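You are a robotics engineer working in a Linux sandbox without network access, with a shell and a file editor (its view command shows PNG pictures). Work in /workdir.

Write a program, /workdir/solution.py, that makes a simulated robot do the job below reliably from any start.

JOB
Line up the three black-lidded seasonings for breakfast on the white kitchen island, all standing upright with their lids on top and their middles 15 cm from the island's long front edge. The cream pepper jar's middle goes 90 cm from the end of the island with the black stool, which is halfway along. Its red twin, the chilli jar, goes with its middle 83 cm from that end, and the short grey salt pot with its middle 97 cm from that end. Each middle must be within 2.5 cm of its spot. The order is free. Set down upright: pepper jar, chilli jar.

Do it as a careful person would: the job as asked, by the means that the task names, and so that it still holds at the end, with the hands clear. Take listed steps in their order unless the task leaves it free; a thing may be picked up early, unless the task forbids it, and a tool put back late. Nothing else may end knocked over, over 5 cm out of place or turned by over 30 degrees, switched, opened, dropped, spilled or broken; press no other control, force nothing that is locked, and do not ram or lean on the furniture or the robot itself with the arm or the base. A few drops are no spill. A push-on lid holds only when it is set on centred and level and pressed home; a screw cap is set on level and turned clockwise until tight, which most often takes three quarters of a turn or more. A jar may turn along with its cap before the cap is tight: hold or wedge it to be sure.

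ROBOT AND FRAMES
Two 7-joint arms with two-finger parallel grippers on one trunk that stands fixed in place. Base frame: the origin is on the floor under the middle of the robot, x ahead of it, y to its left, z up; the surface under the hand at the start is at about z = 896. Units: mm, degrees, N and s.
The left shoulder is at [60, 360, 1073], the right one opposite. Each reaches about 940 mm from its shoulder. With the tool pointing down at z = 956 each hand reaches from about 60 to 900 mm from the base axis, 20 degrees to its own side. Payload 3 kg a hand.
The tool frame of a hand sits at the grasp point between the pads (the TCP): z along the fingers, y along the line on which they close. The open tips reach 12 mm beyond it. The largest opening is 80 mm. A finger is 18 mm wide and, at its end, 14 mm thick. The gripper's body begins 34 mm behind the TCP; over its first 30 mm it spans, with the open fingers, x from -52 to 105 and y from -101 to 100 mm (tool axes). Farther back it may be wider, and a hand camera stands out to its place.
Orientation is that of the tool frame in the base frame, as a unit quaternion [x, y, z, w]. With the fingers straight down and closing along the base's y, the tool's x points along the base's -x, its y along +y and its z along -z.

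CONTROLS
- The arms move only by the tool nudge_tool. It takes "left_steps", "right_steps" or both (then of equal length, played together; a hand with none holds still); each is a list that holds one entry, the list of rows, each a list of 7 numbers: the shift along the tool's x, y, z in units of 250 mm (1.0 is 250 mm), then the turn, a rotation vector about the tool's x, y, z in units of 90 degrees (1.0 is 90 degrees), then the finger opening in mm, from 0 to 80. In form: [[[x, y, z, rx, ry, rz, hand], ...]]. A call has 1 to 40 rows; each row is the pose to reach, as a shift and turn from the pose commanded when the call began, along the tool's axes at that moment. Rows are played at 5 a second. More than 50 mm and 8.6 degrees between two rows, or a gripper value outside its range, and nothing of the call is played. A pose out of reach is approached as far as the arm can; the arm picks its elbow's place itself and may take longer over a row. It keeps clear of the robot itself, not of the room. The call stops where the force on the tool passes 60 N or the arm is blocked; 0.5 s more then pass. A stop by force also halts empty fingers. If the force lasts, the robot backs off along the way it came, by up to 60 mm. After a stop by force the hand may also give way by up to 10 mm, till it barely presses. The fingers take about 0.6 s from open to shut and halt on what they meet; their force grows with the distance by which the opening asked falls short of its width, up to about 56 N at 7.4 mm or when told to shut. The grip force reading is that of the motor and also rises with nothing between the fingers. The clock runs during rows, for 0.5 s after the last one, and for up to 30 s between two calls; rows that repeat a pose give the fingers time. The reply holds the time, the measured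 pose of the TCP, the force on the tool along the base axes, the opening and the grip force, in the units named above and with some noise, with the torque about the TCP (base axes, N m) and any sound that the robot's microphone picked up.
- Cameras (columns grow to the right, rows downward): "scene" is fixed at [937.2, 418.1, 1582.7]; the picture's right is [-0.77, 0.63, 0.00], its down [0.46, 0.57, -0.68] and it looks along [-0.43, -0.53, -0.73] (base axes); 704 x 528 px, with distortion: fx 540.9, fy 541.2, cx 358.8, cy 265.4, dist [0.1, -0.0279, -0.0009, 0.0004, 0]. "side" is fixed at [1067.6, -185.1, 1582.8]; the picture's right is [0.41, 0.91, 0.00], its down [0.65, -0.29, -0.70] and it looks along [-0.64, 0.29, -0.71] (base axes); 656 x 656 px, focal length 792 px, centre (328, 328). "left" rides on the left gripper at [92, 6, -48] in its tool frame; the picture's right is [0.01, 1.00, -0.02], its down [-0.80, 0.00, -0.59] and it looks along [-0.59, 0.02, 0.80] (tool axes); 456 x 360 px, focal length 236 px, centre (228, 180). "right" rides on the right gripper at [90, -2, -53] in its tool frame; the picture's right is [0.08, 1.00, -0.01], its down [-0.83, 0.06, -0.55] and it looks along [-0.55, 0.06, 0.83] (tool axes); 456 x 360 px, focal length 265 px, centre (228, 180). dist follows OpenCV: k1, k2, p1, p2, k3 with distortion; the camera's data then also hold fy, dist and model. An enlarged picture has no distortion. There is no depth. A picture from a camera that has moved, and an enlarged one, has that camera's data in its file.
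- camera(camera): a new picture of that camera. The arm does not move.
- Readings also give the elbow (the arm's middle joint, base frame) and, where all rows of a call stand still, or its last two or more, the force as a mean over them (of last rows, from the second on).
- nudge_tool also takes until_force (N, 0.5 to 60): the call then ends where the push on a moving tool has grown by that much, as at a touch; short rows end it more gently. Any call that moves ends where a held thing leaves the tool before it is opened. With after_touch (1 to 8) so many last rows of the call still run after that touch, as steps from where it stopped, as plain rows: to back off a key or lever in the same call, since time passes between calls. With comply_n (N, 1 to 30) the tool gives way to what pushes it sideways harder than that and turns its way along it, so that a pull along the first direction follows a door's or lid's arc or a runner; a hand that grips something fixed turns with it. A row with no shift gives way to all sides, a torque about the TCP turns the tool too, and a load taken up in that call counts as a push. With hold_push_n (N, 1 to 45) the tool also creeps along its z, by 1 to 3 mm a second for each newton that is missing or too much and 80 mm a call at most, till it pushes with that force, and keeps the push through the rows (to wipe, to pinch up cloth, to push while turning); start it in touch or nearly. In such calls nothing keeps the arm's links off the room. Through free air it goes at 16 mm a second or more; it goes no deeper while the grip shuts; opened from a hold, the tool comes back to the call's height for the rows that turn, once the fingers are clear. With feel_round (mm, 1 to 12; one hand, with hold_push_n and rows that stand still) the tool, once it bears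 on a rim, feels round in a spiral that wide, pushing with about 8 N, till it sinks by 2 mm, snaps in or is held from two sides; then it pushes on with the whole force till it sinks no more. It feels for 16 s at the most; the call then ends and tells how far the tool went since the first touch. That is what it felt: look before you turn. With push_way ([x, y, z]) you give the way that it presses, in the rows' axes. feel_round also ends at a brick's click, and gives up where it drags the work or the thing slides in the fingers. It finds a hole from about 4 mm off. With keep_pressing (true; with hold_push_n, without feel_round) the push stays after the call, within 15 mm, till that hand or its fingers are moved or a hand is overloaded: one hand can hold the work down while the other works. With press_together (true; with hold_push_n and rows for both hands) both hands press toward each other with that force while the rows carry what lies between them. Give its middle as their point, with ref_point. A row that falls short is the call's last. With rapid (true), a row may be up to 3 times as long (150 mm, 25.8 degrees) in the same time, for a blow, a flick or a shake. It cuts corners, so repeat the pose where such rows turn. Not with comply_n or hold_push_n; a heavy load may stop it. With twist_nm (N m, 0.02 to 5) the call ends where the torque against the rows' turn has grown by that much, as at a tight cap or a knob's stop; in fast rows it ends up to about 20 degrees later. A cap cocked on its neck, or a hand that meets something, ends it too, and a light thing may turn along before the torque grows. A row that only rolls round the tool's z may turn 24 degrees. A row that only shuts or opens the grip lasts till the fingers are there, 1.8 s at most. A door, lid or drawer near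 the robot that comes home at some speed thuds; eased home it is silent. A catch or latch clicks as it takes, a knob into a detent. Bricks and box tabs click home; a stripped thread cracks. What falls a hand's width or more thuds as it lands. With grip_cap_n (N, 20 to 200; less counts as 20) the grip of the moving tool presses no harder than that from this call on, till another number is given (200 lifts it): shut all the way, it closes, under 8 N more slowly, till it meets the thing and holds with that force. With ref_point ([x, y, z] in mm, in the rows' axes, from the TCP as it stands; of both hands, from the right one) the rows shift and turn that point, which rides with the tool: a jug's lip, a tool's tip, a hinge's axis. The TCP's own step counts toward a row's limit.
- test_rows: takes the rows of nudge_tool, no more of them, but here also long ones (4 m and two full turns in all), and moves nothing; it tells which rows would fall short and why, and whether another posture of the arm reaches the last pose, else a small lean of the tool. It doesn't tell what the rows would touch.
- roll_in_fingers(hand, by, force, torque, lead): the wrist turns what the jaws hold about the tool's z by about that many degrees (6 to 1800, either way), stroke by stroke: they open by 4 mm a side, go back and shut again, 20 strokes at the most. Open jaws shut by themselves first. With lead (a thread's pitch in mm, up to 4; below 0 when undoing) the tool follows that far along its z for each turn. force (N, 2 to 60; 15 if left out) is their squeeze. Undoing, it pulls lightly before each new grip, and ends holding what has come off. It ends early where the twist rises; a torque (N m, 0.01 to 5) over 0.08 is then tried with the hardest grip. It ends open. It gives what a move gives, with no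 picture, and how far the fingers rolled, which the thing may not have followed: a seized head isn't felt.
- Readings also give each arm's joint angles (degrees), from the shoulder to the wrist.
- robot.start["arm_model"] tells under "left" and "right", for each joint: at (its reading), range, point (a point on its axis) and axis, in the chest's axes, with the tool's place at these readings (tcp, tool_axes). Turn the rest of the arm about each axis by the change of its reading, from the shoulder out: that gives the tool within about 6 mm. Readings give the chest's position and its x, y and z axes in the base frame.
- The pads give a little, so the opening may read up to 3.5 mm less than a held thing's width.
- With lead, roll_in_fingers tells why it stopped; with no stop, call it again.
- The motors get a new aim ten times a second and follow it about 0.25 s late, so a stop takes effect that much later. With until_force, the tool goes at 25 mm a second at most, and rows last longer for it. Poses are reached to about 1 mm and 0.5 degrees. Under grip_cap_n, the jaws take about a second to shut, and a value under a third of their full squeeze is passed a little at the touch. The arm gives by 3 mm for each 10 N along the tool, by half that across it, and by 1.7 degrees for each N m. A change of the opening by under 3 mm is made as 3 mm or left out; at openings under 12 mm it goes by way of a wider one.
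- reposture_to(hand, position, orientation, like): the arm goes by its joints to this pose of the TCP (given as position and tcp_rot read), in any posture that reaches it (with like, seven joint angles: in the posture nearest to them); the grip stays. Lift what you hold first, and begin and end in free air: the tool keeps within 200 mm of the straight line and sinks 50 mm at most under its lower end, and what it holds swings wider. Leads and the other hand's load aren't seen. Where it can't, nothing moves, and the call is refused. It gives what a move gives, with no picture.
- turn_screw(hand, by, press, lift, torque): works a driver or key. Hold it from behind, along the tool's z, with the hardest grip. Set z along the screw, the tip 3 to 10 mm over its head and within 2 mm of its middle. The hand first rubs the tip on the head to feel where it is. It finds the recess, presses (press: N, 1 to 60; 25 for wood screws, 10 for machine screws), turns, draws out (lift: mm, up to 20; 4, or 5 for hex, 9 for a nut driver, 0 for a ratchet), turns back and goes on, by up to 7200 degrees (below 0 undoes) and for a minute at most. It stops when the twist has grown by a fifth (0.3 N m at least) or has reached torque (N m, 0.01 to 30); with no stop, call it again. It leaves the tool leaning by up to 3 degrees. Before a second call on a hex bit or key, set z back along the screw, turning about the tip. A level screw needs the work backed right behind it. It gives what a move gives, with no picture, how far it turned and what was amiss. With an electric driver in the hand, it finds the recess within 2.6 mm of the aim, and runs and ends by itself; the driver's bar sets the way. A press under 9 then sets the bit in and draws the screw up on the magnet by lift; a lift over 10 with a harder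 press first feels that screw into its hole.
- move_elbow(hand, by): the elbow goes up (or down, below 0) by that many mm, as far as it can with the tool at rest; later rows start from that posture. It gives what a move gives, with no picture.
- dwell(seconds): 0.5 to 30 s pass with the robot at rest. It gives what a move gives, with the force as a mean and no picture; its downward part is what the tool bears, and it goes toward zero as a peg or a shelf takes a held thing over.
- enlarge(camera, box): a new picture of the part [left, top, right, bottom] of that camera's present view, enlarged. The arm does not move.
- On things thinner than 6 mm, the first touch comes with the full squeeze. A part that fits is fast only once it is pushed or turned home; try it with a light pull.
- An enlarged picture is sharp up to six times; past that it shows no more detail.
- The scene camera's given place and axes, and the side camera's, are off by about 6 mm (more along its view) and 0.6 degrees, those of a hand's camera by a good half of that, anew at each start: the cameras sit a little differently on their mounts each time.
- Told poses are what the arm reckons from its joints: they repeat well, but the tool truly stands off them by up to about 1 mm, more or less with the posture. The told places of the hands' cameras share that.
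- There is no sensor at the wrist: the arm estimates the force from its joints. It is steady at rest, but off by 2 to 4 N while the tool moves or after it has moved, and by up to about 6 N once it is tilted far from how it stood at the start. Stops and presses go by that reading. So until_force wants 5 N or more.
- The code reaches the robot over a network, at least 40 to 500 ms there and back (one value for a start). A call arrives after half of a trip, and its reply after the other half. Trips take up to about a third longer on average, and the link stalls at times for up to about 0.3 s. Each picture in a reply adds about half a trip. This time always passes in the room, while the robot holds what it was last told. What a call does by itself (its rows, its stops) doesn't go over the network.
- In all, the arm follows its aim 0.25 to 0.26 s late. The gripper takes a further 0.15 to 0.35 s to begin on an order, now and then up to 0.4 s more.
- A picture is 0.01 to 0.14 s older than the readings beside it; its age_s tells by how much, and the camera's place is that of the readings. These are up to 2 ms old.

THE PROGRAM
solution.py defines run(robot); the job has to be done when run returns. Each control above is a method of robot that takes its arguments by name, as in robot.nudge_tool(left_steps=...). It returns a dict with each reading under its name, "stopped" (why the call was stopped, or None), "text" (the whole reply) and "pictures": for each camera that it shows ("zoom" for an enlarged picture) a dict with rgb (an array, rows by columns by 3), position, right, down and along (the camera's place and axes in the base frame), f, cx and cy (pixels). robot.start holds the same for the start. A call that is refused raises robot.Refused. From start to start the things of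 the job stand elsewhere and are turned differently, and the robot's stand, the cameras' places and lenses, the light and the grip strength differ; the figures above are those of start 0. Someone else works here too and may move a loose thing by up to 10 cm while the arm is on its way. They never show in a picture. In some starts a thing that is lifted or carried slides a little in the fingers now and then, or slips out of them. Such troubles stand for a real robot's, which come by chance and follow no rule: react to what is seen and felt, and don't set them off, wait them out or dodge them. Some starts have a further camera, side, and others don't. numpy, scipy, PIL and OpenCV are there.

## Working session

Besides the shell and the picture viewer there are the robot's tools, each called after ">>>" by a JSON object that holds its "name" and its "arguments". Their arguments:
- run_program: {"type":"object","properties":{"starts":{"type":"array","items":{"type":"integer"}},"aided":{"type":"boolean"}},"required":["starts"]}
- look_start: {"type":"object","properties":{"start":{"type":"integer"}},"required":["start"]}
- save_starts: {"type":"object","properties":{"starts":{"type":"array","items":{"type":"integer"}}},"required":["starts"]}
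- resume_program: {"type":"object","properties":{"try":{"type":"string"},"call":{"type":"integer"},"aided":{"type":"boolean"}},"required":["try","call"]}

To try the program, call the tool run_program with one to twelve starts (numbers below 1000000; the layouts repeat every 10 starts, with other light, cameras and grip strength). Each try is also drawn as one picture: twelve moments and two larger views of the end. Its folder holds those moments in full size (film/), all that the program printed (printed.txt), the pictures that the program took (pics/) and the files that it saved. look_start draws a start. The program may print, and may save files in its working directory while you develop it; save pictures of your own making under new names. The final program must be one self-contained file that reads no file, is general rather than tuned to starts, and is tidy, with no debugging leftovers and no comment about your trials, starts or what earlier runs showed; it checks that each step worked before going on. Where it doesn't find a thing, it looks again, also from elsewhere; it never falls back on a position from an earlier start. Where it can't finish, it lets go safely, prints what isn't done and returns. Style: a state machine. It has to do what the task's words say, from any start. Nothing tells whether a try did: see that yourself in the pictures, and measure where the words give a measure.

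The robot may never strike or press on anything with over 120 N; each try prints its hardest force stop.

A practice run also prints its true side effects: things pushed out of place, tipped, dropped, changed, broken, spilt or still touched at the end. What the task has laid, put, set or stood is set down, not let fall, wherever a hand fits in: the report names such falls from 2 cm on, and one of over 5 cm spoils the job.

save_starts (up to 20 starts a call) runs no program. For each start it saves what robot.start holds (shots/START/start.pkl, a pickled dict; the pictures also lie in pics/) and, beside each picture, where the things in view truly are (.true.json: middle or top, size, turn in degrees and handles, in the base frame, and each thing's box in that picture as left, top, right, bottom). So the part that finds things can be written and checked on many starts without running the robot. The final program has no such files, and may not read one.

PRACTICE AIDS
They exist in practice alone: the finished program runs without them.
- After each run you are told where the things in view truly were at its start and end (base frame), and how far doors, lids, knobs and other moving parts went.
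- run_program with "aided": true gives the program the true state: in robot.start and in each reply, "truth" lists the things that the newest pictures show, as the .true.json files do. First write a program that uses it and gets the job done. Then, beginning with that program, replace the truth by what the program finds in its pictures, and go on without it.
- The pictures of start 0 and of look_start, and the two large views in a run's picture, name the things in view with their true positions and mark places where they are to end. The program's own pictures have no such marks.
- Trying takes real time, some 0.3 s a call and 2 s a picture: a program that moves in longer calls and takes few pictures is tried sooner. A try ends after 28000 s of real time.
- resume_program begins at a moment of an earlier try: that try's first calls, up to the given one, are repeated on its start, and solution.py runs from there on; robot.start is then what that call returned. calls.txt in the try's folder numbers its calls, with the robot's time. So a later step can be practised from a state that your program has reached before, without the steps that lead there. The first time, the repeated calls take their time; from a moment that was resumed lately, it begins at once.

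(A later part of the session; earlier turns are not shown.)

View /workdir/view/a.png

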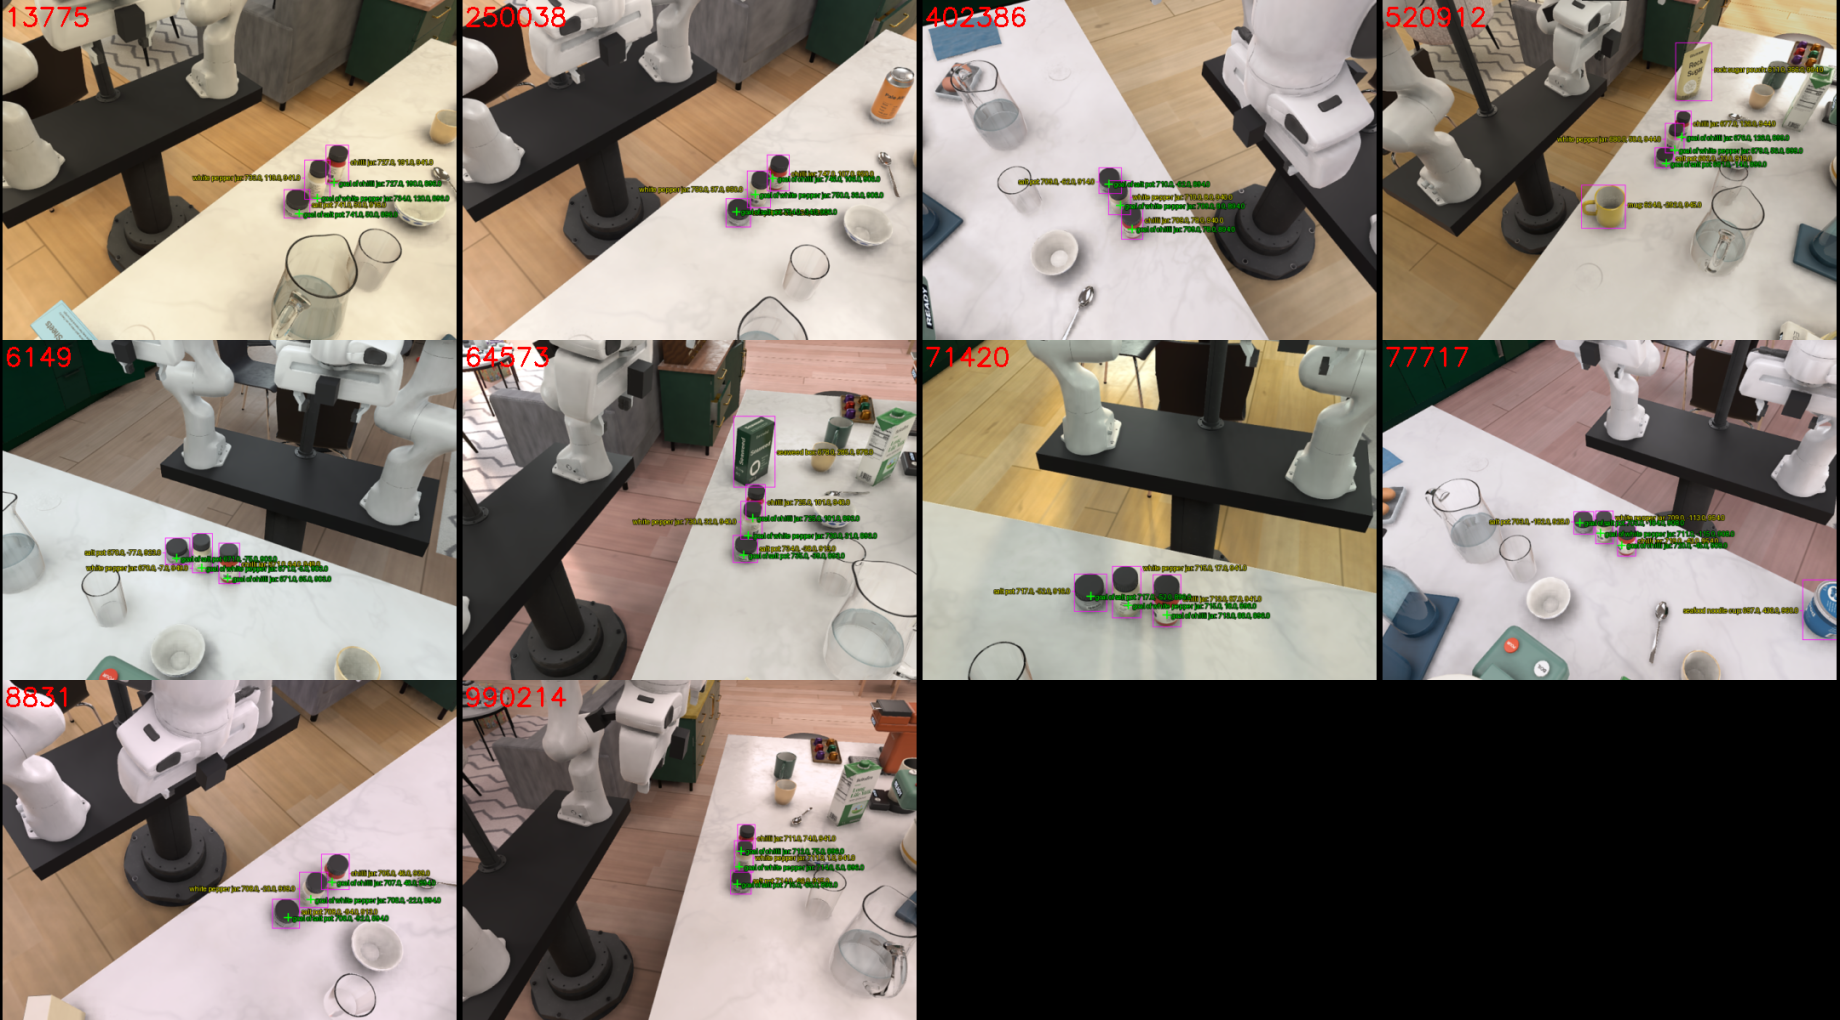

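View /workdir/view/b.png

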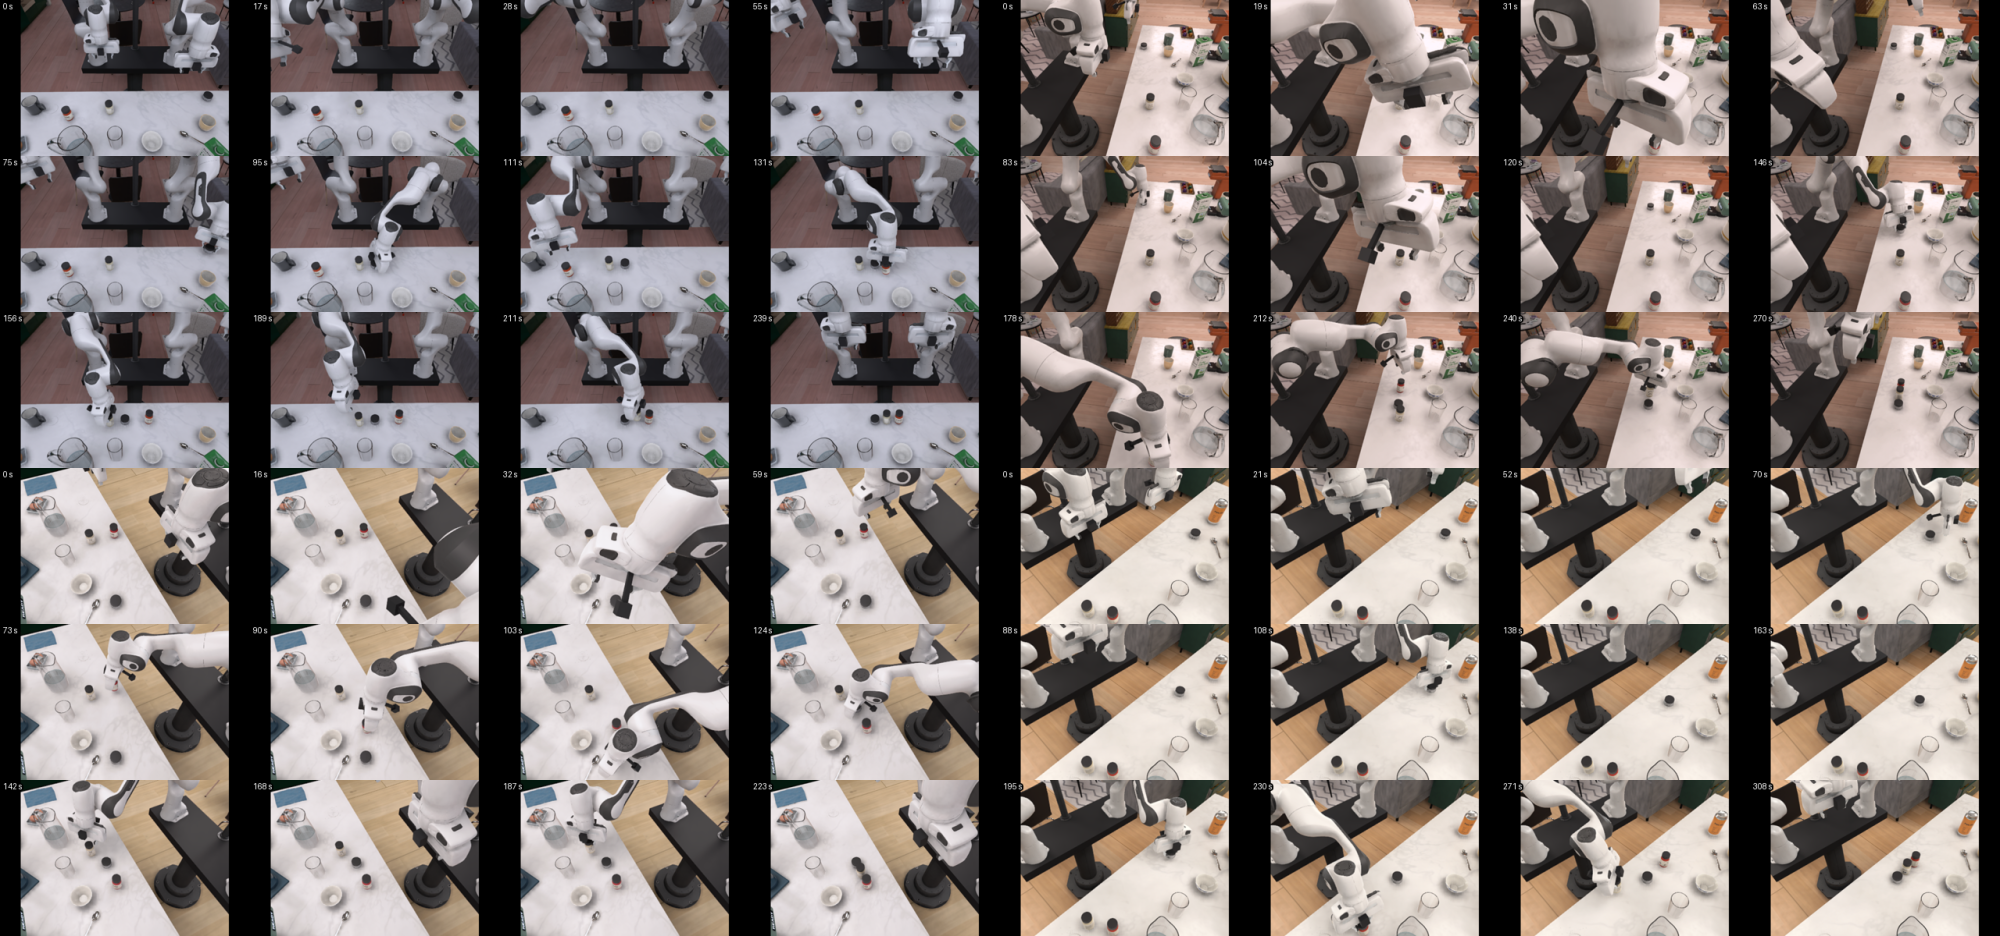

